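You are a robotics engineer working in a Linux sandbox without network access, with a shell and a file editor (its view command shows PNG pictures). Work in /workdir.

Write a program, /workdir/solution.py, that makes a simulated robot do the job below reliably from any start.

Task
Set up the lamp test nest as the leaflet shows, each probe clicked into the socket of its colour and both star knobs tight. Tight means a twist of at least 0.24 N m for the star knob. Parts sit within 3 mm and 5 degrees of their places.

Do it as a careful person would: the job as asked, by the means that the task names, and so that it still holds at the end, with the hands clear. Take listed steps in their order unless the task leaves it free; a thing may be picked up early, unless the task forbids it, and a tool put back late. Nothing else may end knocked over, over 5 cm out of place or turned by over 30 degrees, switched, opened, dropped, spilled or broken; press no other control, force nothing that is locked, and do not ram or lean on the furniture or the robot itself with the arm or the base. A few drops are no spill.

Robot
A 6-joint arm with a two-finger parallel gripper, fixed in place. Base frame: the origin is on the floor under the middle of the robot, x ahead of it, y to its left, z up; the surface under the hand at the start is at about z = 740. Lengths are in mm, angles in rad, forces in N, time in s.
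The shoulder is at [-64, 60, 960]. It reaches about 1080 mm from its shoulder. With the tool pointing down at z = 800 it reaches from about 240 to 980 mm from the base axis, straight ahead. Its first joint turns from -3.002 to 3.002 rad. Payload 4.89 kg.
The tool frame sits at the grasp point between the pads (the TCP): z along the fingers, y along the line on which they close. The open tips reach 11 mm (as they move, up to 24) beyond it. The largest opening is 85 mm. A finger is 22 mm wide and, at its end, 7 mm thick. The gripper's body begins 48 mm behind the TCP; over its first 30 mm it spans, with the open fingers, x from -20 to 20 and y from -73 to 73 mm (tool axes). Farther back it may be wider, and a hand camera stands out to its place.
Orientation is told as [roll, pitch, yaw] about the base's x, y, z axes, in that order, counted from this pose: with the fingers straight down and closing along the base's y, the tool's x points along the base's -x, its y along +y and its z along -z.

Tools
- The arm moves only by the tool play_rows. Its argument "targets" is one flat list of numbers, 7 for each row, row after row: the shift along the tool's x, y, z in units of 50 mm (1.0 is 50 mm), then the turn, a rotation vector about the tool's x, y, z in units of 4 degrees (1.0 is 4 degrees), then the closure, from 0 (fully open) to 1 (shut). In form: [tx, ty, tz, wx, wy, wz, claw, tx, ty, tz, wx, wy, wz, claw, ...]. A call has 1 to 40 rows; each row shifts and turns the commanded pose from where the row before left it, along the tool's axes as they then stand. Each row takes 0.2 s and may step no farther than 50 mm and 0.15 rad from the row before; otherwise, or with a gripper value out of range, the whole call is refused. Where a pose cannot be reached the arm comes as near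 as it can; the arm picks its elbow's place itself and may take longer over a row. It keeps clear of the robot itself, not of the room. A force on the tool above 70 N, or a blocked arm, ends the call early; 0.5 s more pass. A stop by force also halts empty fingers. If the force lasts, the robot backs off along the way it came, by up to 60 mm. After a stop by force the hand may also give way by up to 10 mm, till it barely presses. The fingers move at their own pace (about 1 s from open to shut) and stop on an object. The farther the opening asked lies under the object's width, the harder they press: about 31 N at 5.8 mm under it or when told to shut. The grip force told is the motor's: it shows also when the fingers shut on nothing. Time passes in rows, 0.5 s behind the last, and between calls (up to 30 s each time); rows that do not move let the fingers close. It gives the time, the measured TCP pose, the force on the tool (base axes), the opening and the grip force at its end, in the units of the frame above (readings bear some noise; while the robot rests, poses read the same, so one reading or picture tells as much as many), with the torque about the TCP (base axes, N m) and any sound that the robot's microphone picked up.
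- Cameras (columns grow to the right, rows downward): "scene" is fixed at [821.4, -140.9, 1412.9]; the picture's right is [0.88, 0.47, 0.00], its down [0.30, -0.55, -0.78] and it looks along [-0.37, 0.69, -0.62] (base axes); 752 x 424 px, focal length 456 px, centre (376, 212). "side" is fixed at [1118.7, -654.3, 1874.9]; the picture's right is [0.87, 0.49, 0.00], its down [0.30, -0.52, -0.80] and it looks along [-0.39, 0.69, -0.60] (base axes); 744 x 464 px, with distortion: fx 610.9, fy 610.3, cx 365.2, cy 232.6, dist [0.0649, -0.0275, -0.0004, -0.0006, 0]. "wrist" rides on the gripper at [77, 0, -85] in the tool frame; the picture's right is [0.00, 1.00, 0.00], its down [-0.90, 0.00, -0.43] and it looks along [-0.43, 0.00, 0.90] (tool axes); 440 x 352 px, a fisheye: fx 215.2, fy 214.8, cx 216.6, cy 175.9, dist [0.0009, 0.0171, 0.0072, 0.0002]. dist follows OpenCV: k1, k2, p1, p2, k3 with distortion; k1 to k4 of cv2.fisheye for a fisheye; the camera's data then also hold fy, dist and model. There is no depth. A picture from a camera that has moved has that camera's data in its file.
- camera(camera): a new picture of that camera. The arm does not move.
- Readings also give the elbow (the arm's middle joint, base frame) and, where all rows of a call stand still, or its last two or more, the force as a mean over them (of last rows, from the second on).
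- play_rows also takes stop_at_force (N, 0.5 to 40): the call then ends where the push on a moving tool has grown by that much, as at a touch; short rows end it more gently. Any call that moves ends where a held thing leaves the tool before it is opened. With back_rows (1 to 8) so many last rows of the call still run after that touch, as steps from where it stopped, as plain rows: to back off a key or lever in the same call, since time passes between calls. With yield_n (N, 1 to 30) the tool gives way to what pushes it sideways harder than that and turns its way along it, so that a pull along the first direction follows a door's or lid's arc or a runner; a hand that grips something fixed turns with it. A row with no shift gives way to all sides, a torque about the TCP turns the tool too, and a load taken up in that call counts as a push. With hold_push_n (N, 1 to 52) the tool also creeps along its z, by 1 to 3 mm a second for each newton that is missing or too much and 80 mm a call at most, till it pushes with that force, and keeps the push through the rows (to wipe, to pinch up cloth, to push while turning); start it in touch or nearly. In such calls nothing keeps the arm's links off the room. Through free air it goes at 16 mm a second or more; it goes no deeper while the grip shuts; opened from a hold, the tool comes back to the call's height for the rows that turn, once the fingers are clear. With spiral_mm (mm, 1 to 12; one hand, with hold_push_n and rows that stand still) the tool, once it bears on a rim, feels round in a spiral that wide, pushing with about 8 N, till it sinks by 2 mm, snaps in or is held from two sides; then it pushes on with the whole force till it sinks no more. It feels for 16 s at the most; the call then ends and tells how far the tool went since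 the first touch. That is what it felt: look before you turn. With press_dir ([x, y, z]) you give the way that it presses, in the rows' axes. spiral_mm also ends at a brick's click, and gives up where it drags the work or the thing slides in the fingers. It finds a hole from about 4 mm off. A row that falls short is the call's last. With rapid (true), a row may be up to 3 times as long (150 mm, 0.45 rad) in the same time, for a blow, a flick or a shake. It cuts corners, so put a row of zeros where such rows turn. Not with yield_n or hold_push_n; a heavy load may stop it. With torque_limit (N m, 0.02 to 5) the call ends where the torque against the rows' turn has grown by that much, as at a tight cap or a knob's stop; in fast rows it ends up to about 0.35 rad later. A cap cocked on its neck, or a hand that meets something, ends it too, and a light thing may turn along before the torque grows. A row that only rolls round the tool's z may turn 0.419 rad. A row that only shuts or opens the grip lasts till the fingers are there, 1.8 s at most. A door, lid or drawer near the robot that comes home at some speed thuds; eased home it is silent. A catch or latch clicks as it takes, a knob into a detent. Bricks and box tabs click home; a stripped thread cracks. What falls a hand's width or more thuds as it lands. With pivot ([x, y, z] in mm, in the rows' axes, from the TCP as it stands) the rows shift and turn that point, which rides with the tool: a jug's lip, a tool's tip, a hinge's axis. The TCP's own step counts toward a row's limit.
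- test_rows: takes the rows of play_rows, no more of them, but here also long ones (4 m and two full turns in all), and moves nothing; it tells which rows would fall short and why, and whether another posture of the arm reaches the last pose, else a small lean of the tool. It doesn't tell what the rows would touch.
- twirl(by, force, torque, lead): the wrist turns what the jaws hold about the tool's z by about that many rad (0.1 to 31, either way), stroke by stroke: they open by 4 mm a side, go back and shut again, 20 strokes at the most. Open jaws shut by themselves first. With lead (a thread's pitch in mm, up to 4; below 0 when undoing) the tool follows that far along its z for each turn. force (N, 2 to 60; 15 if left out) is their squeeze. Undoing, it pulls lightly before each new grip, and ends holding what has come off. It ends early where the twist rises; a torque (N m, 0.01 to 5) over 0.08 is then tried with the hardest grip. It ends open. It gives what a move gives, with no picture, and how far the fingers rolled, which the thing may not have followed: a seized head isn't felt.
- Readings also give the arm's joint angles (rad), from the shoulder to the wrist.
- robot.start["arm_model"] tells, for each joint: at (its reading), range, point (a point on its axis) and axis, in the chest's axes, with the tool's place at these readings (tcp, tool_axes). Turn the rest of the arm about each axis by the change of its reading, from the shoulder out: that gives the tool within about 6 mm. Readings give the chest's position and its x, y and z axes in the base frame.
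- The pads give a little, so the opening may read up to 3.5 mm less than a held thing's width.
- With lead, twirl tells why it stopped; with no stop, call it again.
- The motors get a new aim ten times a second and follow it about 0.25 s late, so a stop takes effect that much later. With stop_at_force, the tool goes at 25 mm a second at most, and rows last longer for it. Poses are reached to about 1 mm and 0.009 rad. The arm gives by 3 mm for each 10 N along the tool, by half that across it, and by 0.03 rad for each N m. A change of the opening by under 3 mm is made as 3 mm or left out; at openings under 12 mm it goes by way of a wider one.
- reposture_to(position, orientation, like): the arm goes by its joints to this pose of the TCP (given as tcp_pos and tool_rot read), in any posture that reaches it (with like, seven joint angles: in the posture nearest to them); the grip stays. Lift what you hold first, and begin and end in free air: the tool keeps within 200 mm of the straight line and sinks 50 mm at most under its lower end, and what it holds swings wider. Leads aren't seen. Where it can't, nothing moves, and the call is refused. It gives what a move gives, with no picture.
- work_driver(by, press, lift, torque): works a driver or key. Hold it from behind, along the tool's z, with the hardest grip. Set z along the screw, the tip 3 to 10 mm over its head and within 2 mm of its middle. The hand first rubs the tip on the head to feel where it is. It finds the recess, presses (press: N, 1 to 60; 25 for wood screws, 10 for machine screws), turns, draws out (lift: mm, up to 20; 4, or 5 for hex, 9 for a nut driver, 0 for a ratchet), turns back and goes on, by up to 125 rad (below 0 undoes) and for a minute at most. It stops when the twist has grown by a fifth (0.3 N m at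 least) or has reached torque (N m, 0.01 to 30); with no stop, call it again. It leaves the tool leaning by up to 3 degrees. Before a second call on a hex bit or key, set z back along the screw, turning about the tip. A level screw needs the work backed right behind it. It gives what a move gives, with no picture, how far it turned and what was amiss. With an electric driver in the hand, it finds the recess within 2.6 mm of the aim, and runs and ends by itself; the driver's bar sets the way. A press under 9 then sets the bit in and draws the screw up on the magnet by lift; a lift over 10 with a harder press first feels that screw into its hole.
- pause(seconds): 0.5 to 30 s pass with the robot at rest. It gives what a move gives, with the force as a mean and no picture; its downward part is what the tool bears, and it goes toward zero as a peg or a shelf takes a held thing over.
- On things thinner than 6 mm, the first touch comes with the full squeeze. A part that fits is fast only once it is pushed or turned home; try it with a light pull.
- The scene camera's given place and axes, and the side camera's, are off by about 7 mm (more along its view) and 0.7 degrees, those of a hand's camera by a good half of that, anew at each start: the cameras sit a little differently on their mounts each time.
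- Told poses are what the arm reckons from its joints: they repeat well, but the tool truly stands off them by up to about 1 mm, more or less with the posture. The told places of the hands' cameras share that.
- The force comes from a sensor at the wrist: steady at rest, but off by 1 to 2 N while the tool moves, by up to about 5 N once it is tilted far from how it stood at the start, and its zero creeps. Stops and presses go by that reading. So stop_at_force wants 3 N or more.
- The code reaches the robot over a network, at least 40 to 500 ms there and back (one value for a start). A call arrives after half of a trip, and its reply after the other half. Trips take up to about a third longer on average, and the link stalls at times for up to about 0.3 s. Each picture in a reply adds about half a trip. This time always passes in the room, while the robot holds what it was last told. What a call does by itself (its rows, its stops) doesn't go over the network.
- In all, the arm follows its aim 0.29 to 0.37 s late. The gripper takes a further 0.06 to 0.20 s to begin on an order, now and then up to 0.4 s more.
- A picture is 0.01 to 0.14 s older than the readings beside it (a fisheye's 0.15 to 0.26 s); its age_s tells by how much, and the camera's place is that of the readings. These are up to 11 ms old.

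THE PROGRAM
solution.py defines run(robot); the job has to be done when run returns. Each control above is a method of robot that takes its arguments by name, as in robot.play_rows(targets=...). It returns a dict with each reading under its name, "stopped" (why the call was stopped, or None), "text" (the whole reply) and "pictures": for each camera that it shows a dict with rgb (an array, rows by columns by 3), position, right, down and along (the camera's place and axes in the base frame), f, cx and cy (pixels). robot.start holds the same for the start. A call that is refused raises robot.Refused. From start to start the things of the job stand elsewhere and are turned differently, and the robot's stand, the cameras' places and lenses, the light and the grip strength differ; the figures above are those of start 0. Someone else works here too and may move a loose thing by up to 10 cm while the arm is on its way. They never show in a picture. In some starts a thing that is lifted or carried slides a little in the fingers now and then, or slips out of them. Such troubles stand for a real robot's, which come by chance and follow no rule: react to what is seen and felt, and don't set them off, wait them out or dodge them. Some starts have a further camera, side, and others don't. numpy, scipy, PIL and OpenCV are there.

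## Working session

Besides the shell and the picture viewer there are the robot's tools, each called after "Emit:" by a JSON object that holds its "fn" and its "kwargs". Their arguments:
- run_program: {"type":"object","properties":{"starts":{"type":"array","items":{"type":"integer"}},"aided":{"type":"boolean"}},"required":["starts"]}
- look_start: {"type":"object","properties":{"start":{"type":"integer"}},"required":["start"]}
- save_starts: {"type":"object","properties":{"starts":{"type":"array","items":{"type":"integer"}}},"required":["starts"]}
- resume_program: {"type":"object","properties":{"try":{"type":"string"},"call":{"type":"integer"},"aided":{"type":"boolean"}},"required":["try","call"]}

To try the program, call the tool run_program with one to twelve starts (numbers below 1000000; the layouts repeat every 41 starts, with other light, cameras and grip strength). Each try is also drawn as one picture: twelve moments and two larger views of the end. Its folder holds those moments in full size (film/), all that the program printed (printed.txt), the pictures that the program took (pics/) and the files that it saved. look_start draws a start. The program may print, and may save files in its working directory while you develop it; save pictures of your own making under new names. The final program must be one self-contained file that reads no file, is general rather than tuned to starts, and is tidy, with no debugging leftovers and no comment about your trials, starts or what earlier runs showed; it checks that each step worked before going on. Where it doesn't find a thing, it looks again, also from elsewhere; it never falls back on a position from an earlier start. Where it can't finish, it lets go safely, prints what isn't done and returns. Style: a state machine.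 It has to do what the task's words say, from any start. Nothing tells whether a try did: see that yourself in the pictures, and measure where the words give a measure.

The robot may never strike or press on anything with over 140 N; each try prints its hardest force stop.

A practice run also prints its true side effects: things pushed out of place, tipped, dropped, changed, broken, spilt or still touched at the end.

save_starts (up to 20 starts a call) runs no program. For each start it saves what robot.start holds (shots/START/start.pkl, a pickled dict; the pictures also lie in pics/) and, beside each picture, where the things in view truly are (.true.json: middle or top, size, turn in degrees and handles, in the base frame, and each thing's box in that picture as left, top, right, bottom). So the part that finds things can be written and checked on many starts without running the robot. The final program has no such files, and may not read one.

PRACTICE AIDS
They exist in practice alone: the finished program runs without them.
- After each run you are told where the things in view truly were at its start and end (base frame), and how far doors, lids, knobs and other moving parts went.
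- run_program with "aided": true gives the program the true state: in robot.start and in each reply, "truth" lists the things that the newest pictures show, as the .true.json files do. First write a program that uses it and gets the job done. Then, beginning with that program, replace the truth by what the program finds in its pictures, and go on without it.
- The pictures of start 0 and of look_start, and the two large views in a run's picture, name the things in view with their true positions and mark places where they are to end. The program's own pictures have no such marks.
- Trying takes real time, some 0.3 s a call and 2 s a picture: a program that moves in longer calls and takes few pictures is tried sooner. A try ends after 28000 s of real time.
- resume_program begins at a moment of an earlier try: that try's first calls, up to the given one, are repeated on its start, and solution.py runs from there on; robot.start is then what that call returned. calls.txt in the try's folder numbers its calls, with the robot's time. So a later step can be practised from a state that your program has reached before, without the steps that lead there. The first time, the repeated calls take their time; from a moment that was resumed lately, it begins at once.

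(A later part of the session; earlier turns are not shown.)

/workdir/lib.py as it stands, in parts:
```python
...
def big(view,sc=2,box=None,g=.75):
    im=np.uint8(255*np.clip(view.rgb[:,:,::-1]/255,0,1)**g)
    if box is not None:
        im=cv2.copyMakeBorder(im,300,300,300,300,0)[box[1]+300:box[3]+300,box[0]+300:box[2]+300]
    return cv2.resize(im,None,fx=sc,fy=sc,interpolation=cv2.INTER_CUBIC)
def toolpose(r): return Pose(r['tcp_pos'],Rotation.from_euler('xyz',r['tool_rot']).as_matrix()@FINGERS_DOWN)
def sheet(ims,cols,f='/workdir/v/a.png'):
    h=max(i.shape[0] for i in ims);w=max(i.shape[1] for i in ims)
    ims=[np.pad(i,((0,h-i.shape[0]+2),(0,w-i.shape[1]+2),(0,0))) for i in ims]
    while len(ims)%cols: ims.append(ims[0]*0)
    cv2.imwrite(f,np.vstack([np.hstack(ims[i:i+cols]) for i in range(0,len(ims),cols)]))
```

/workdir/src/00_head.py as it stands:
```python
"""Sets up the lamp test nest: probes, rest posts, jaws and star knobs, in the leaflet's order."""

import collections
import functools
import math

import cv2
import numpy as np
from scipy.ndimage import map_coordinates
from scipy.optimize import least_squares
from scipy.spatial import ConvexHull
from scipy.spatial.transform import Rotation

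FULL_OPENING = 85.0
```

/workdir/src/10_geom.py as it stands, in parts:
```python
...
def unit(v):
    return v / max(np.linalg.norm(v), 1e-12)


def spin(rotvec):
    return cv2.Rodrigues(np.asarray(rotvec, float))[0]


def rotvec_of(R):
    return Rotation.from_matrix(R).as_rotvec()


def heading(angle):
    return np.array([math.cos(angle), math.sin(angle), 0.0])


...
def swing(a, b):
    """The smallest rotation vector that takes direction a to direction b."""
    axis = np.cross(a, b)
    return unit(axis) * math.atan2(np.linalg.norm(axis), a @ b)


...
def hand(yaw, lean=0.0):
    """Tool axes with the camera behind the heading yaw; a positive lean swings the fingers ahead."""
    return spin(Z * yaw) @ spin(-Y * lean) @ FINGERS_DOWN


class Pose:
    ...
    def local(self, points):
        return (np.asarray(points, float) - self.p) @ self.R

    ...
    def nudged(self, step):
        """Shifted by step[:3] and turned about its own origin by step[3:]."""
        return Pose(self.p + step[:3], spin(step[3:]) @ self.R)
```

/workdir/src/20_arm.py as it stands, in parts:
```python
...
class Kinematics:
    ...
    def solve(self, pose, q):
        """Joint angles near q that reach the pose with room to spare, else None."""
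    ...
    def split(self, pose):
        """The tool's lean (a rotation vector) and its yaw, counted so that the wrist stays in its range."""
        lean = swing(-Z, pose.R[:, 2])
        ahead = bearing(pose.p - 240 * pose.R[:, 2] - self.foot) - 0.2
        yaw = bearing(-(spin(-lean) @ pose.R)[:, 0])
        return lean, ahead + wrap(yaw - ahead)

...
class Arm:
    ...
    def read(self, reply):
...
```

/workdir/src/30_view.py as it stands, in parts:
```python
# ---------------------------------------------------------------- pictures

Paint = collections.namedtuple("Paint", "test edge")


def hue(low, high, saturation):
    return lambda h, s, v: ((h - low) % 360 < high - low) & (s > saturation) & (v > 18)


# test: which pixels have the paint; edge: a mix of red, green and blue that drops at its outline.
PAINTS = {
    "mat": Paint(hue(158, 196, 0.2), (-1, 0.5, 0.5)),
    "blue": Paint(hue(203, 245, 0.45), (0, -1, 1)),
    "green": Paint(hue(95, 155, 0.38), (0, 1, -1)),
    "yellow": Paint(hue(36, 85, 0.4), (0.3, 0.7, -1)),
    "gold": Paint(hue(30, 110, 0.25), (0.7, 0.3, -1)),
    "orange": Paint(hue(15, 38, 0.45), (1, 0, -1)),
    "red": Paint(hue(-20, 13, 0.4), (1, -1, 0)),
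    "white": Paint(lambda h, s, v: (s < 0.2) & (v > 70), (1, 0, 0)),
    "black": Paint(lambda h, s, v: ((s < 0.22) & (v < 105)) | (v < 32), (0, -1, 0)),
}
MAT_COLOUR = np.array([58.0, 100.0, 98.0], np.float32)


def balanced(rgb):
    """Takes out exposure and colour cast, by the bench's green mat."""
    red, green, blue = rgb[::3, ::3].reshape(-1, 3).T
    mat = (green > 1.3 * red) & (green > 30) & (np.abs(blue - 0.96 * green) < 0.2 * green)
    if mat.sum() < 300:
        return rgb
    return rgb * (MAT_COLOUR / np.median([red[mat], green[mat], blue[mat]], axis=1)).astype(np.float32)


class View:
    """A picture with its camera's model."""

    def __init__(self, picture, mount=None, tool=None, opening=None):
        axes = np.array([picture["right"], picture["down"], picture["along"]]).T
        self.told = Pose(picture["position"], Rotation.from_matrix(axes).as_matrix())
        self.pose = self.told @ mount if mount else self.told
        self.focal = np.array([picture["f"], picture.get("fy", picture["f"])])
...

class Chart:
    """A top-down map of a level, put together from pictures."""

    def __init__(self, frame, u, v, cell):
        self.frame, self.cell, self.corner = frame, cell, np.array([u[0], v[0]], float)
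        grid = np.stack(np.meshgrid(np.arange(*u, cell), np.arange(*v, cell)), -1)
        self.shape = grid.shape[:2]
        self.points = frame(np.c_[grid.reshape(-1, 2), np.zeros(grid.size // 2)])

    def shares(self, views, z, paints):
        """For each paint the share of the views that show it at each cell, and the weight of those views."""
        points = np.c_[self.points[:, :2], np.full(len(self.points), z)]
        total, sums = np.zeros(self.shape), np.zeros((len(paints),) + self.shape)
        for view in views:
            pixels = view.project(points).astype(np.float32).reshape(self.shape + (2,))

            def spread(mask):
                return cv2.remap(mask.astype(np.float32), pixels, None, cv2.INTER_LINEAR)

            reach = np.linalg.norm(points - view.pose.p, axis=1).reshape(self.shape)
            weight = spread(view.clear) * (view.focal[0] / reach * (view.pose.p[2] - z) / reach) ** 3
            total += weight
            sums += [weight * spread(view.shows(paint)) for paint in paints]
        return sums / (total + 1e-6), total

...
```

View /workdir/v/a.png

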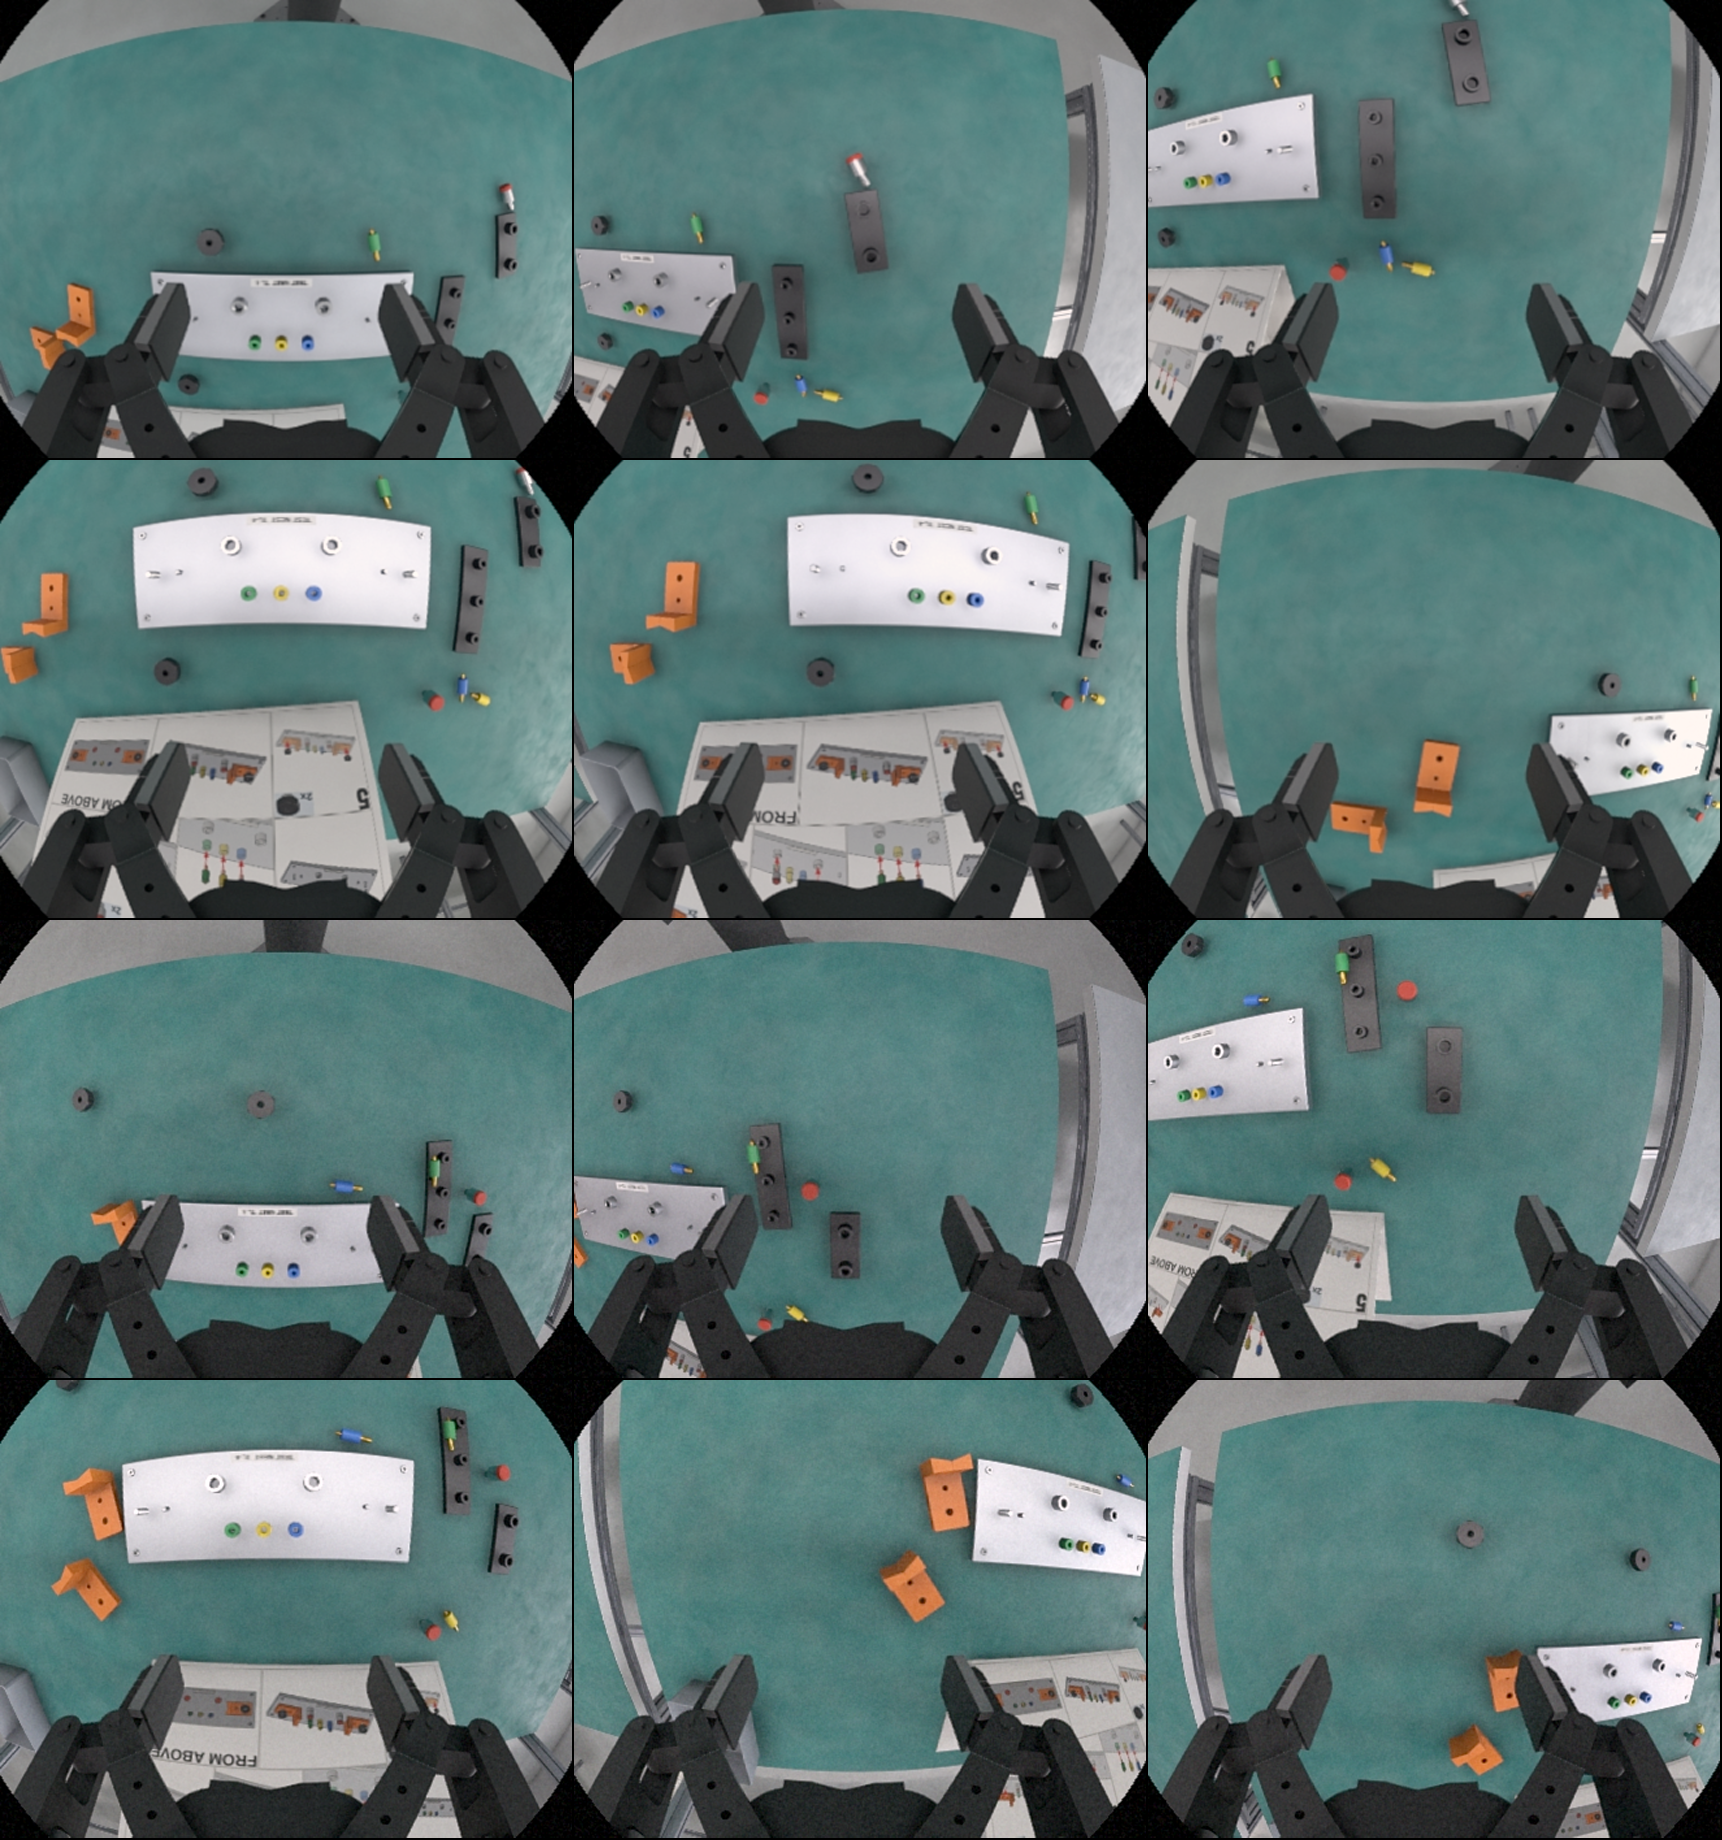

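```bash
cd /workdir; mkdir -p old; cp -r src old/src1
cat > src/15_shapes.py <<'E'
# ---------------------------------------------------------------- shapes

class Solid:
    """The convex hull of some corners."""

    def __init__(self, corners, paint=""):
        self.corners, self.paint = np.array(corners, float), paint
        planes = np.unique(ConvexHull(self.corners).equations.round(6), axis=0)
        self.normals, self.offsets = planes[:, :3], planes[:, 3]

    def distance(self, points):
        return (points @ self.normals.T + self.offsets).max(1)

    def entry(self, eye, rays):
        """How far along each ray the solid begins; infinite for a ray that misses it."""
        slope = self.normals @ rays.T + 1e-12
        reach = -(self.normals @ eye + self.offsets)[:, None] / slope
        near, far = np.where(slope < 0, reach, 0).max(0), np.where(slope > 0, reach, np.inf).min(0)
        return np.where(near < far, near, np.inf)

    def skin(self, spacing):
        """Points spread over the surface, corners and edges included."""
        points = []
        for a, b, c in self.corners[ConvexHull(self.corners).simplices]:
            n = math.ceil(max(np.linalg.norm(b - a), np.linalg.norm(c - a), np.linalg.norm(c - b)) / spacing * 2)
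            i, j = np.triu_indices(n + 1)
            points.append(a + np.outer(i, b - a) / n + np.outer(j - i, c - a) / n)
        points = np.vstack(points)
        points = points[np.argsort(-np.linalg.norm(points - self.corners.mean(0), axis=1))]
        return points[np.unique(np.floor(points / spacing), axis=0, return_index=True)[1]]


def box(x, y, z, paint=""):
    return Solid([[a, b, c] for a in x for b in y for c in z], paint)


def rod(radius, z, paint="", at=(0.0, 0.0)):
    """A cylinder along z."""
    return Solid([heading(k * math.pi / 12) * radius + [*at, end] for k in range(24) for end in z], paint)


class Kind:
    """A sort of thing: its solids, the ways it can rest and the ways to hold it."""

    def __init__(self, name, solids, rests=(np.eye(3),), grips=(), turned=False, count=1):
        self.name, self.solids, self.grips, self.turned, self.count = name, solids, grips, turned, count
        self.corners = np.vstack([solid.corners for solid in solids])
        self.radius = np.linalg.norm(self.corners, axis=1).max()
        self.rests = [Pose(-Z * (self.corners @ R[2]).min(), R) for R in rests]
        self.paints = list(dict.fromkeys(solid.paint for solid in solids if solid.paint))

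    @functools.cached_property
    def skin(self):
        return np.vstack([solid.skin(4.0) for solid in self.solids])


class Thing:
    def __init__(self, kind, pose):
        self.kind, self.pose = kind, pose

    def distance(self, points, within):
        """The least distance of the points from the thing, told exactly only up to within."""
        points = self.pose.local(points)
        for solid in self.kind.solids:
            low, high = solid.corners.min(0) - max(within, 0), solid.corners.max(0) + max(within, 0)
            near = points[((points > low) & (points < high)).all(1)]
            if len(near):
                within = min(within, solid.distance(near).min())
        return within


def cast(eye, rays, things):
    """What each ray meets first: its distance, the thing's and the solid's number (else -1) and the paint."""
    depth, paint = np.full(len(rays), np.inf), np.full(len(rays), "", "U6")
    owner, piece = np.full(len(rays), -1), np.full(len(rays), -1)
    for number, thing in enumerate(things):
        off = thing.pose.p - eye
        near = np.flatnonzero(off @ off - np.maximum(rays @ off, 0) ** 2 < thing.kind.radius ** 2)
        if len(near):
            local_eye, local_rays = thing.pose.local(eye), rays[near] @ thing.pose.R
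            for index, solid in enumerate(thing.kind.solids):
                reach = solid.entry(local_eye, local_rays)
                first = reach < depth[near]
                hit = near[first]
                depth[hit], owner[hit], piece[hit], paint[hit] = reach[first], number, index, solid.paint
    return Sight(depth, owner, piece, paint)


Sight = collections.namedtuple("Sight", "depth owner piece paint")


def tip_reach(opening):
    """How far the fingertips stand beyond the TCP; they swing on links 57.5 mm long."""
    return math.sqrt(57.5 ** 2 - (opening / 2 - 5.5) ** 2) - 32.9


@functools.lru_cache(maxsize=None)
def fingers(opening):
    """The pads, the fingers' backs and their links, in the tool's frame."""
    gap, tip = opening / 2, tip_reach(opening)
    elbow = 56 + opening / 5
    sections = [
        (11, [(gap, tip), (gap + 7.5, tip), (gap, tip - 39), (gap + 7.5, tip - 39)]),
        (8, [(gap + 7, tip - 10), (gap + 14, tip - 14), (gap + 15, tip - 40), (gap + 7, tip - 40)]),
        (15, [(gap + 1, tip - 38), (gap + 14, tip - 36), (gap + 31, tip - 46), (gap + 31, tip - 56), (gap + 1, tip - 50)]),
        (20, [(gap + 1, tip - 40), (gap + 13, tip - 40), (gap + 31, tip - 50), (elbow, -64), (elbow, -92), (7, -80)])]
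    return Kind("fingers", [Solid([[x, side * y, z] for x in (-half, half) for y, z in outline], "black")
                            for half, outline in sections for side in (-1, 1)])


WRIST = [box((-30, 30), (-44, 44), (-100, -62)), rod(42, (-200, -82)), box((-52, -30), (-18, 18), (-122, -78)),
         box((30, 85), (-16, 16), (-128, -100)), box((62, 102), (-17, 17), (-120, -76))]
E
cat > src/16_parts.py <<'E'
# ---------------------------------------------------------------- the kit

PLATE_THICK = 16.0
COLOURS = ("blue", "yellow", "green")
SOCKETS = ((-34.0, 28.0), (0.0, 28.0), (34.0, 28.0))
BUSHES = ((-52.0, -24.0), (52.0, -24.0))
DOWELS = ((-112.0, 0.0), (112.0, 0.0))
STUDS = ((-140.0, 0.0), (140.0, 0.0))


def plate_kind(colours):
    """Its frame lies in the middle of its top, y toward the sockets."""
    return Kind("plate", [box((-172, 172), (-61.65, 61.65), (-0.2, 0), "white"),
                          box((-171.8, 171.8), (-61.45, 61.45), (-PLATE_THICK, -0.2))]
                + [rod(8, (0, 15), colour, at) for colour, at in zip(colours, SOCKETS)]
                + [rod(10, (0, 15), at=at) for at in BUSHES]
                + [rod(2.5, (0, 11), at=at) for at in DOWELS] + [rod(3.5, (0, 24), at=at) for at in STUDS])


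def rack_kind(name, half, radius, sleeves):
    return Kind(name, [box((-20, 20), (-half, half), (0, 10), "black")]
                + [rod(radius, (10, 25), "black", (0, y)) for y in sleeves])


def tipped(degrees, about=Y):
    return spin(about * math.radians(degrees))


UPRIGHT = np.eye(3)
LEAFLET = Kind("leaflet", [Solid([[x, y, z] for x in (-210, 210) for y, z in ((0, 0), (135, 265), (135.5, 265))], "white"),
                           Solid([[x, y, z] for x in (-209, 209) for y, z in ((1, 0), (136, 264), (193, 0))])])
RACKS = [rack_kind("probe rack", 70, 6.5, (-48, 0, 48)), rack_kind("post rack", 50, 9, (-28, 28))]
PROBES = {colour: Kind(colour + " probe", [rod(7, (-7, 15), colour), rod(2.5, (-21, -7), "gold"), rod(2, (15, 21), "gold")],
                       [tipped(90), tipped(65), tipped(115), UPRIGHT], turned=True) for colour in COLOURS}
POST = Kind("rest post", [rod(10, (15, 19), "red"), rod(10, (-5, 15)), rod(5, (-19, -5))],
            [UPRIGHT, tipped(90), tipped(180)], turned=True, count=2)
JAW = Kind("nest jaw", [box((-40, 40), (-22, 22), (-25, -13), "orange")]
           + [Solid([[x, side * y, z] for x, y in ((24, 0), (24, 22), (40, 22), (34.5, 0)) for z in (-13, 25)], "orange")
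              for side in (-1, 1)],
           [UPRIGHT, tipped(90), tipped(90, X), tipped(-90, X), tipped(-149.3)], count=2)
KNOB = Kind("star knob", [rod(16.5, (-3.5, 11.5), "black"), rod(7, (-11.5, -3.5), "black")],
            [UPRIGHT, tipped(90), tipped(180)], turned=True, count=2)
E
python3 - <<'E'
s=open('/workdir/src/30_view.py').read()
chart=s[s.index('class Chart:'):]
head='''# ---------------------------------------------------------------- pictures

def hue(low, high, saturation):
    return lambda h, s, v: ((h - low) % 360 < high - low) & (s > saturation) & (v > 18)


PAINTS = {
    "mat": hue(158, 196, 0.2),
    "blue": hue(203, 245, 0.45),
    "green": hue(95, 155, 0.38),
    "yellow": hue(36, 85, 0.4),
    "gold": hue(30, 110, 0.25),
    "orange": hue(15, 38, 0.45),
    "red": hue(-20, 13, 0.4),
    "white": lambda h, s, v: (s < 0.2) & (v > 70),
    "black": lambda h, s, v: ((s < 0.22) & (v < 115)) | (v < 32),
}
MAT_COLOUR = np.array([58.0, 100.0, 98.0], np.float32)


def balanced(rgb):
    """Takes out exposure and colour cast, by the bench's green mat."""
    red, green, blue = rgb[::3, ::3].reshape(-1, 3).T
    mat = (green > 1.3 * red) & (green > 30) & (np.abs(blue - 0.96 * green) < 0.2 * green)
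    if mat.sum() < 300:
        return rgb
    return rgb * (MAT_COLOUR / np.median([red[mat], green[mat], blue[mat]], axis=1)).astype(np.float32)


def sample(image, pixels, method=cv2.INTER_LINEAR):
    """An image's values at a grid of pixels."""
    return cv2.remap(image, np.asarray(pixels, np.float32), None, method)


class View:
    """A picture with its camera's model; one from the wrist also knows where the fingers are."""

    def __init__(self, picture, tool=None, opening=None, mount=None):
        axes = np.array([picture["right"], picture["down"], picture["along"]]).T
        self.told = Pose(picture["position"], Rotation.from_matrix(axes).as_matrix())
        self.pose = self.told @ mount if mount else self.told
        self.focal = np.array([picture["f"], picture.get("fy", picture["f"])])
        self.centre = np.array([picture["cx"], picture["cy"]])
        self.fisheye = picture.get("model") == "fisheye"
        self.dist = np.array(picture.get("dist", [0.0] * 5), float)
        self.hand = [Thing(fingers(round(opening)), tool)] if tool else []
        self.rgb = cv2.GaussianBlur(balanced(np.asarray(picture["rgb"], np.float32)), (0, 0), 0.7)
        self.hsv = cv2.split(cv2.cvtColor(self.rgb, cv2.COLOR_RGB2HSV))
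        self.masks = {}
        rows, columns = np.indices(self.rgb.shape[:2])
        field = (rows > 1) & (columns > 1) & (rows < rows.max() - 1) & (columns < columns.max() - 1)
        if self.fisheye:
            field &= np.hypot(columns - self.centre[0], rows - self.centre[1]) < 1.02 * self.focal[0]
            field &= rows < self.centre[1] + 0.58 * self.focal[1]
        self.field = field.astype(np.float32)

    def shows(self, paint):
        """Ones at the pixels of that paint."""
        if paint not in self.masks:
            self.masks[paint] = PAINTS[paint](*self.hsv) * self.field
        return self.masks[paint]

    def project(self, points, pose=None):
        q = (pose or self.pose).local(np.reshape(points, (-1, 3)))
        off = np.hypot(q[:, 0], q[:, 1]) + 1e-9
        angle, k = np.arctan2(off, q[:, 2]), self.dist
        if self.fisheye:
            a = np.minimum(angle, 1.5) ** 2
            radius = angle * (1 + a * (k[0] + a * (k[1] + a * (k[2] + a * k[3]))))
        else:
            radius = np.tan(np.minimum(angle, 1.3))
            a = np.minimum(radius, 1.0) ** 2
            radius = radius * (1 + a * (k[0] + a * k[1]))
        return q[:, :2] * (radius / off)[:, None] * self.focal + self.centre

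    def rays(self, pixels):
        pixels = np.array(pixels, float).reshape(-1, 1, 2)
        K = np.array([[self.focal[0], 0, self.centre[0]], [0, self.focal[1], self.centre[1]], [0, 0, 1]])
        flat = (cv2.fisheye if self.fisheye else cv2).undistortPoints(pixels, K, self.dist).reshape(-1, 2)
        rays = np.c_[flat, np.ones(len(flat))] @ self.pose.R.T
        return rays / np.linalg.norm(rays, axis=1)[:, None]

    def on_level(self, pixels, z):
        rays = self.rays(pixels)
        return self.pose.p + rays * (z - self.pose.p[2]) / np.minimum(rays[:, 2:], -1e-6)

    def scale(self, point):
        """Pixels to the millimetre at a point."""
        return self.focal[0] / np.linalg.norm(point - self.pose.p)

    def rim(self, corners):
        """Which corners, in order and back to the first, bound a convex solid as the camera sees it."""
        rays = corners - self.pose.p
        q = rays @ spin(swing(Z, unit((rays / np.linalg.norm(rays, axis=1)[:, None]).mean(0))))
        flat = q[:, :2] / np.maximum(q[:, 2:], 1e-3)
        order = cv2.convexHull(flat.astype(np.float32), returnPoints=False).ravel()
        return np.r_[order, order[0]]

    def silhouette(self, things, grow, paints=None):
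        """The pixels that the things cover, or their solids of some paints."""
        mask = np.zeros(self.field.shape, np.uint8)
        t = np.arange(6)[:, None] / 6
        for thing in things:
            for solid in thing.kind.solids:
                if paints is None or solid.paint in paints:
                    corners = thing.pose(solid.corners)
                    ring = corners[self.rim(corners)][:, None]
                    outline = self.project(ring[:-1] * (1 - t) + ring[1:] * t)
                    cv2.fillPoly(mask, [np.round(outline * 16).astype(np.int32)], 1, shift=4)
        return cv2.dilate(mask, np.ones((2 * grow + 1,) * 2, np.uint8)) > 0


'''
chart=chart.replace('''            pixels = view.project(points).astype(np.float32).reshape(self.shape + (2,))

            def spread(mask):
                return cv2.remap(mask.astype(np.float32), pixels, None, cv2.INTER_LINEAR)

''','''            pixels = view.project(points).reshape(self.shape + (2,))
''').replace("weight = spread(view.clear) * (","weight = sample(view.field * ~view.silhouette(view.hand, 4), pixels)\n            weight *= (").replace("spread(view.shows(paint))","sample(view.shows(paint), pixels)")
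open('/workdir/src/30_view.py','w').write(head+chart)
E
sed -i '/map_coordinates/d;/least_squares/d' src/00_head.py
cat > src/35_fit.py <<'E'
# ---------------------------------------------------------------- fitting outlines

class Trace:
    """The points of a thing's outline that a view should show, and the edges found within reach pixels of them."""

    def __init__(self, view, thing, others, reach):
        self.view = view
        points, pixels, normals, pieces = self.outline(thing)
        paints = np.array([solid.paint for solid in thing.kind.solids])[pieces]
        inner, outer = pixels - 0.8 * normals, pixels + 2 * normals
        due = (sample(view.field, np.stack([inner, outer])) > 0.9).all(0)
        if due.any():
            sight = cast(view.pose.p, view.rays(np.vstack([inner[due], outer[due]])), [thing, *others, *view.hand])
            n = due.sum()
            due[due] = (sight.owner[:n] == 0) & (sight.piece[:n] == pieces[due]) & (sight.paint[n:] != paints[due])
        self.whole, self.due = len(due), due.sum()
        found, offsets = np.zeros(len(due), bool), np.zeros(len(due))
        for paint in set(paints[due]):
            these = due & (paints == paint)
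            found[these], offsets[these] = self.edges(pixels[these], normals[these], paint, reach)
        self.points, self.normals, self.offsets = points[found], normals[found], offsets[found]
        self.pixels = pixels[found] + self.offsets[:, None] * self.normals

    def outline(self, thing):
        """Points on the painted solids' rims, with their pixels, outward normals and solids."""
        points, pieces = [], []
        for piece, solid in enumerate(thing.kind.solids):
            if solid.paint:
                ring = solid.corners[self.view.rim(thing.pose(solid.corners))]
                way = np.r_[0, np.cumsum(np.linalg.norm(np.diff(ring, axis=0), axis=1))]
                count = int(np.clip(way[-1] * self.view.scale(thing.pose.p) / 2, 8, 240))
                at = (np.arange(count) + 0.5) / count * way[-1] + np.array([[0.0], [-0.3], [0.3]])
                points.append(np.stack([np.interp(at, way, axis) for axis in ring.T], -1))
                pieces += [piece] * count
        points = np.hstack(points)
        pixels, before, after = self.view.project(thing.pose(points)).reshape(3, -1, 2)
        normals = (after - before)[:, ::-1] * [1, -1]
        return points[0], pixels, normals / (np.linalg.norm(normals, axis=1)[:, None] + 1e-9), np.array(pieces)

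    def edges(self, pixels, normals, paint, reach):
        """Along each normal, the strongest step that has the paint on its inner side only."""
        steps = np.arange(-round(2 * reach) - 6, round(2 * reach) + 7) / 2
        grid = pixels[:, None] + steps[:, None] * normals[:, None]
        slope = np.linalg.norm(np.gradient(sample(self.view.rgb, grid, cv2.INTER_CUBIC), axis=1), axis=2)
        painted, field = sample(self.view.shows(paint), grid), sample(self.view.field, grid)
        k = np.arange(6, len(steps) - 6)
        inside = np.maximum(painted[:, k - 2], painted[:, k - 4])
        outside = np.minimum(painted[:, k + 4], painted[:, k + 6])
        peak = (slope[:, k] >= slope[:, k - 1]) & (slope[:, k] > slope[:, k + 1]) & (field[:, k + 6] > 0.9)
        merit = peak * (inside > 0.5) * (outside < 0.5) * slope[:, k] * np.exp(-(steps[k] / reach) ** 2)
        row, best = np.arange(len(grid)), k[merit.argmax(1)]
        before, top, after = (slope[row, best + d] for d in (-1, 0, 1))
        return merit.max(1) > 0.7, steps[best] + 0.25 * (before - after) / (before - 2 * top + after - 1e-6)

    def misses(self, pose, camera=None):
        return ((self.view.project(pose(self.points), camera) - self.pixels) * self.normals).sum(1)


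def adjust(misses, x, spread, tolerance):
    """Robust least squares on misses(x), in pixels; each unknown is expected within its spread of zero."""
    for _ in range(3):
        r = misses(x)
        J = np.array([misses(x + step) - r for step in np.diag(spread * 1e-3)]) * 1e3
        weighted = J / (1 + (r / tolerance) ** 2)
        x = x - spread * np.linalg.solve(weighted @ J.T + np.eye(len(x)), weighted @ r + x / spread)
    return x


def fit(thing, views, others, spread, reach, axes=UPRIGHT):
    """The thing moved onto its edges, which lie within reach mm; spread tells how free it is along and about axes."""
    def moved(x):
        return thing.pose.nudged(np.r_[axes @ x[:3], axes @ x[3:]])

    x = np.zeros(6)
    for share in (1.0, 0.6, 0.35, 0.2, 0.1):
        ranges = [float(np.clip(share * reach * view.scale(thing.pose.p), 2, 25)) for view in views]
        traces = [Trace(view, Thing(thing.kind, moved(x)), others, span_px) for view, span_px in zip(views, ranges)]
        x = adjust(lambda x: np.concatenate([trace.misses(moved(x)) for trace in traces]), x,
                   np.array(spread, float), 0.3 * max(ranges))
    return Thing(thing.kind, moved(x))


def agreement(thing, views, others):
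    """The share of the thing's visible outline that the views bear out, and the share that is visible."""
    traces = [Trace(view, thing, others, 2) for view in views]
    due = sum(trace.due for trace in traces)
    borne = sum(np.exp(-(trace.offsets / 1.5) ** 2).sum() for trace in traces)
    return borne / max(due, 1), due / sum(trace.whole for trace in traces)
E
cat >> lib.py <<'E'
def load(f,mount=None):
    d=pickle.load(open(f,'rb'))
    if 'reply' in d: v=View(d['pic'],toolpose(d['reply']),d['reply']['opening'],mount)
    else: v=View(d['pic'],toolpose(dict(tcp_pos=d['tcp'],tool_rot=d['rot'])),85,mount)
    v.truth=d.get('truth'); return v
def draw(im,view,thing,col=(0,255,255),sc=1,off=(0,0),all=False):
    t=np.arange(6)[:,None]/6
    for s in thing.kind.solids:
        if not s.paint and not all: continue
        c=thing.pose(s.corners); ring=c[view.rim(c)][:,None]
        q=(view.project(ring[:-1]*(1-t)+ring[1:]*t)-off+.5)*sc-.5
        cv2.polylines(im,[np.round(q*16).astype(np.int32)],True,col,1,cv2.LINE_AA,4)
def crop(view,thing,others=(),half=None,size=300,lines=True):
    c=view.project(thing.pose.p)[0]; half=half or int(thing.kind.radius*view.scale(thing.pose.p)*1.3+4)
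    c=np.clip(c,-100,540); half=min(half,190)
    b=[int(c[0])-half,int(c[1])-half,int(c[0])+half,int(c[1])+half]; sc=size/(2*half)
    im=big(view,sc,b)
    if lines:
        draw(im,view,thing,(0,255,255),sc,b[:2],True)
        for p in (Trace(view,thing,others,2).pixels-b[:2]+.5)*sc-.5: cv2.circle(im,tuple(np.round(p).astype(int)),1,(255,0,255),-1)
    return im
E
cat > t3.py <<'E'
from lib import *
import time
PL=plate_kind(COLOURS)
def calibrate(views,plate,free_size=False):
    n=len(views)
    x=np.zeros(12+6*n); spread=np.r_[30,30,5,.002,.002,.1, 3,3,3,.01,.01,.01, np.tile([.4,.4,.4,.0015,.0015,.0015],n)]
    def cams(x): 
        m=Pose(x[6:9],spin(x[9:12])); return [(v.told@m).nudged(e) for v,e in zip(views,x[12:].reshape(-1,6))]
    for reach in (25,14,8,4,2,2):
        for v,c in zip(views,cams(x)): v.pose=c
        tr=[Trace(v,Thing(PL,plate.nudged(x[:6])),[],reach) for v in views]
        f=lambda x: np.concatenate([t.misses(plate.nudged(x[:6]),c) for t,c in zip(tr,cams(x))])
        x=adjust(f,x,spread,.3*reach)
    return x,tr,plate.nudged(x[:6]),Pose(x[6:9],spin(x[9:12]))
if __name__=='__main__':
  out={}
  for s in (1,3,5,7,8,10,19,27):
    D=f'runs/012_start{s}/'; P=Pose(*pickle.load(open(D+'start.pkl','rb'))['plate'])
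    views=[load(D+f'c{i}.pkl') for i in range(6)]
    t=time.time();x,tr,pl,m=calibrate(views,P); out[s]=(pl.p,pl.R,m.p,m.R)
    r=np.concatenate([t_.offsets for t_ in tr]); P_=np.vstack([t_.points for t_ in tr]); top=abs(P_[:,2])<.3
    ends=top&(abs(P_[:,0])>171); sides=top&(abs(P_[:,1])>61)
    print(s,pl.p.round(1),np.degrees(rotvec_of(pl.R)).round(2),x[6:9].round(1),np.degrees(x[9:12]).round(2),'res',np.median(abs(r)).round(2),'ends %.2f sides %.2f sock %.2f'%(np.median(r[ends]),np.median(r[sides]),np.median(r[~ends&~sides])),sum(len(t_.points) for t_ in tr),sum(t_.due for t_ in tr),'err',x[12:].reshape(-1,6)[:,:3].std().round(2),round(time.time()-t,1))
  pickle.dump(out,open('cal.pkl','wb'))
  sheet([crop(v,Thing(PL,pl),half=70,size=420) for v in views],3)
E
python3 t3.py
```

```text
1 [496.  494.7 755.6] [-6.000e-02  2.000e-02 -4.507e+01] [0.5 0.2 1.3] [-0.16  0.17 -0.11] res 0.1 ends 0.07 sides -0.04 sock -0.18 1915 1970 err 0.16 0.6
3 [601.7 459.5 755. ] [  0.06   0.06 -45.05] [-0.1 -3.1 -4.6] [-0.23 -0.13 -0.06] res 0.1 ends 0.04 sides -0.02 sock -0.28 1950 2017 err 0.12 0.6
5 [600.9 459.7 757.4] [ 7.000e-02 -2.000e-02 -4.508e+01] [-1.   2.4 11.6] [-0.02  0.24  0.18] res 0.11 ends 0.03 sides 0.01 sock -0.39 1889 1986 err 0.15 0.6
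7 [636.6 497.4 756.6] [ 1.100e-01  1.000e-02 -4.492e+01] [ 0.2 -2.6  2.6] [-0.24 -0.39 -0.15] res 0.11 ends 0.08 sides -0.04 sock -0.18 1984 2046 err 0.17 0.6
8 [565.6 353.  755.6] [ 2.00e-02  7.00e-02 -4.51e+01] [-1.3  0.3 -2.9] [-0.11 -0.1  -0.15] res 0.12 ends 0.08 sides -0.08 sock -0.11 1982 2026 err 0.14 0.6
10 [602.7 529.8 754.9] [-3.000e-02  4.000e-02 -4.517e+01] [ 1.5 -1.4 -2.3] [-0.39 -0.17 -0.3 ] res 0.1 ends 0.09 sides -0.05 sock -0.11 1964 2033 err 0.15 0.6
19 [529.1 459.4 755.3] [ 1.000e-02  6.000e-02 -4.505e+01] [ 3.6  1.  -1.1] [ 0.26  0.08 -0.06] res 0.12 ends 0.08 sides -0.07 sock -0.12 1997 2018 err 0.2 0.6
27 [635.1 566.4 755.1] [  0.06   0.08 -44.84] [ 4.2  0.2 -1.4] [ 0.28 -0.05  0.05] res 0.1 ends 0.06 sides -0.02 sock -0.25 1880 1963 err 0.19 0.6
```

View /workdir/v/a.png

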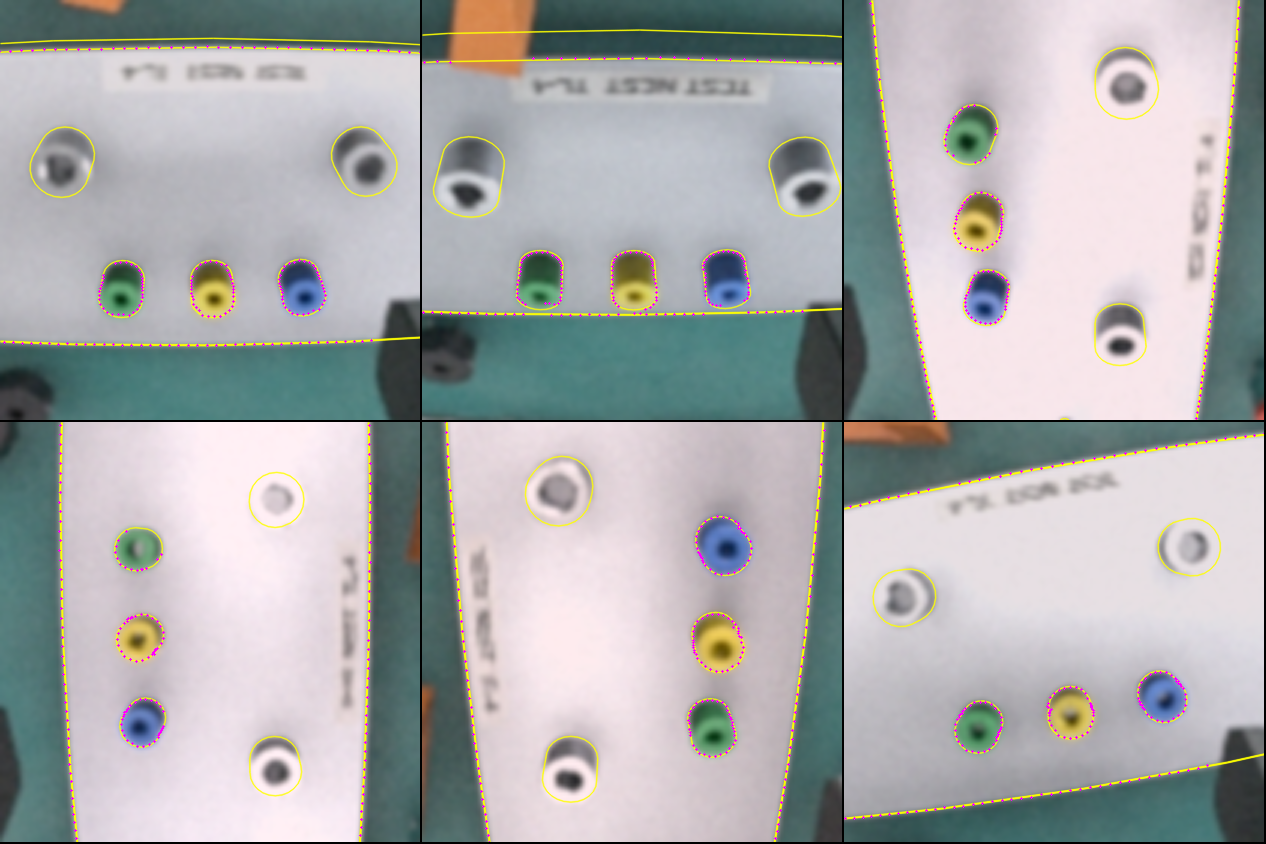

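```bash
cd /workdir; cat > t4.py <<'E'
from lib import *
cal=pickle.load(open('cal.pkl','rb'))
ims=[]
for s in (1,5,19):
    m=Pose(*cal[s][2:])
    for n in ('s1','c2'):
        v=load(f'runs/012_start{s}/{n}.pkl',m)
        for b in ([80,200,160,290],[280,200,360,290]):
            im=big(v,5,b,.55); draw(im,v,Thing(Kind('p',fingers(85).solids[:2]),v.hand[0].pose),(0,255,255),5,b[:2]); ims.append(im)
sheet(ims,4,'v/b.png')
E
python3 t4.py
```

```text
(no output)
```

View /workdir/v/b.png

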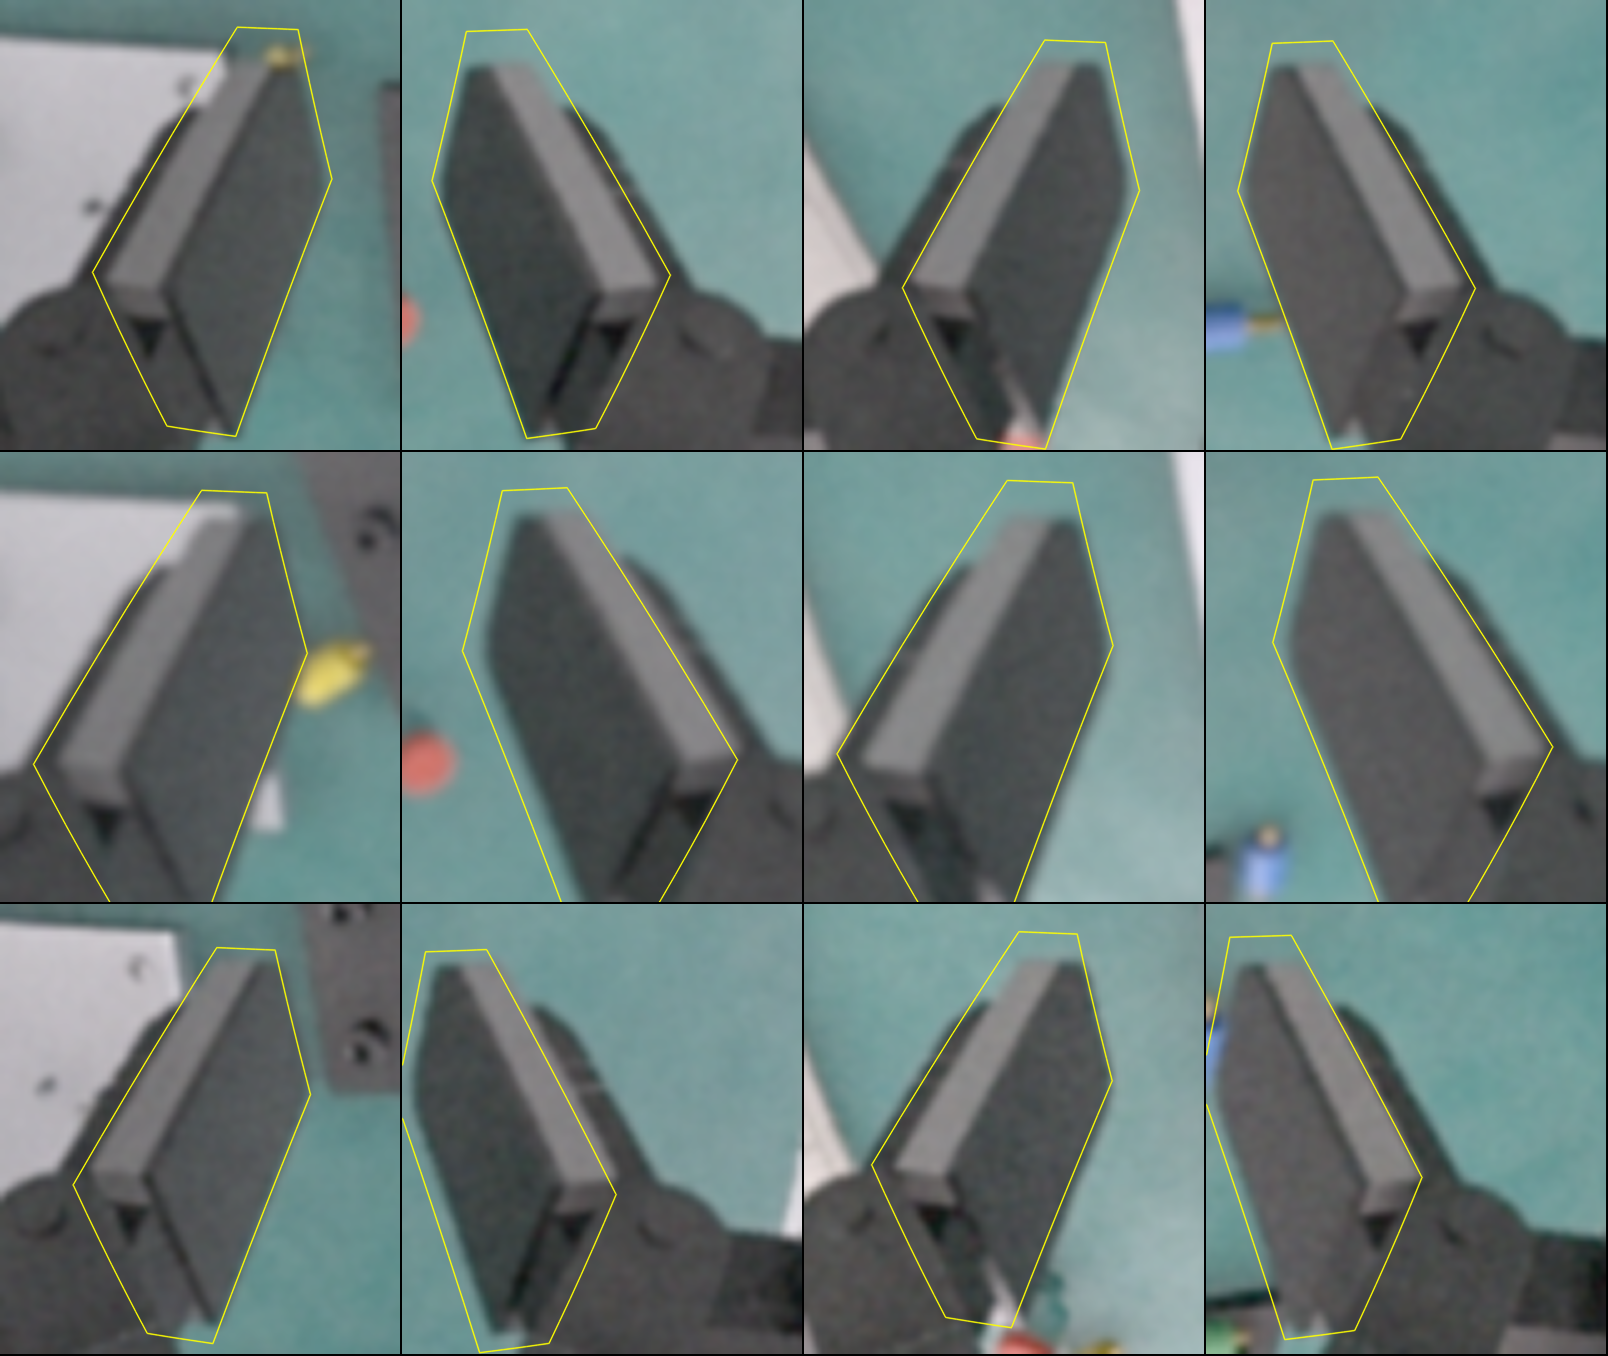

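```bash
cd /workdir; cat > t4.py <<'E'
from lib import *
cal=pickle.load(open('cal.pkl','rb'))
def pads(g):
    gap,tip,hx,th,x0=g
    return Kind('pads',[box((x0-hx,x0+hx),(s*gap,s*(gap+th)),(tip-34,tip),'black') for s in (-1,1)])
G=[]
for s in cal:
    m=Pose(*cal[s][2:]); views=[load(f'runs/012_start{s}/{n}.pkl',m) for n in ('c0','c2','c4','c5','s0','s1','s5')]
    g=np.array([43,9.5,11,6.7,0]); dy=0
    tools=[v.hand[0].pose for v in views]
    for v in views: v.hand=[Thing(Kind('b',fingers(85).solids[2:]),v.hand[0].pose)]
    for reach in (6,4,3,2,2):
        K=pads(g); tr=[Trace(v,Thing(K,t@Pose([0,dy,0])),[],reach) for v,t in zip(views,tools)]
        def f(d):
            r=[]
            for t,T in zip(tr,tools):
                P=t.points.copy(); sg=np.sign(P[:,1])
                P[:,1]+=sg*(d[0]+d[3]*(abs(P[:,1])-g[0])/g[3])+dy+d[5]; P[:,2]+=d[1]; P[:,0]+=d[2]*(P[:,0]-g[4])/g[2]+d[4]
                r.append(((t.view.project(T(P))-t.pixels)*t.normals).sum(1))
            return np.concatenate(r)
        d=adjust(f,np.zeros(6),np.array([3,3,.001,3,3,3.]),.3*reach); g=g+d[:5]; dy+=d[5]
    print(s,g.round(2),round(dy,2),np.median(abs(f(d))).round(2),len(f(d)),cal[s][0][2].round(1)); G.append(g)
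print(np.mean(G,0),np.std(G,0))
E
python3 t4.py
```

```text
1 [ 48.28  21.96  11.     9.39 -12.19] 0.09 0.24 943 755.6
3 [ 48.8   24.85  11.     9.37 -13.21] -0.04 0.4 850 755.0
5 [ 48.85  22.22  11.     9.6  -11.2 ] 1.41 0.36 907 757.4
7 [ 48.2   21.    11.     9.19 -12.03] 1.09 0.36 860 756.6
8 [ 48.48  24.17  11.     9.53 -11.05] -0.22 0.28 885 755.6
10 [ 47.64  21.31  11.     9.01 -10.94] 0.05 0.4 820 754.9
19 [ 48.35  23.07  11.     9.41 -10.48] 0.5 0.36 894 755.3
27 [ 48.57  24.28  11.     9.38 -11.46] 0.26 0.46 842 755.1
[ 48.39623125  22.85872826  10.99995313   9.35845226 -11.56988952] [3.60315364e-01 1.36174262e+00 2.27945401e-05 1.74169040e-01
 8.13682657e-01]
```

```bash
cd /workdir; sed -i 's/np.array(\[3,3,.001,3,3,3.\])/np.array([3,3,1,3,.001,3.])/' t4.py; cat >> t4.py <<'E'
ims=[]
for v,t in list(zip(views,tools))[:4]:
  for b in ([80,200,160,290],[280,200,360,290]):
    th=Thing(pads(g),t@Pose([0,dy,0])); im=big(v,5,b,.55); draw(im,v,th,(0,255,255),5,b[:2])
    for p in (Trace(v,th,[],2).pixels-b[:2]+.5)*5-.5: cv2.circle(im,tuple(np.round(p).astype(int)),2,(255,0,255),-1)
    ims.append(im)
sheet(ims[:4],4)
E
python3 t4.py
```

```text
1 [41.52  7.12  9.46  8.09  0.  ] 0.12 0.27 859 755.6
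3 [42.    9.13  9.53  8.   -0.  ] -0.16 0.46 808 755.0
5 [42.12  8.79  9.51  8.32 -0.  ] 1.19 0.38 825 757.4
7 [41.73  7.17  9.55  7.97 -0.  ] 1.05 0.39 763 756.6
8 [42.52 10.31  9.74  8.36  0.  ] -0.48 0.31 800 755.6
10 [41.79  8.11  9.65  7.96 -0.  ] 0.21 0.44 795 754.9
19 [42.61 10.03  9.8   8.17 -0.  ] 0.95 0.35 804 755.3
27 [42.4  10.14  9.66  8.14 -0.  ] 0.78 0.46 793 755.1
[ 4.20877515e+01  8.85088246e+00  9.61388601e+00  8.12593621e+00
 -2.00398449e-06] [3.70671135e-01 1.20712245e+00 1.12832491e-01 1.43439555e-01
 2.06484610e-06]
```

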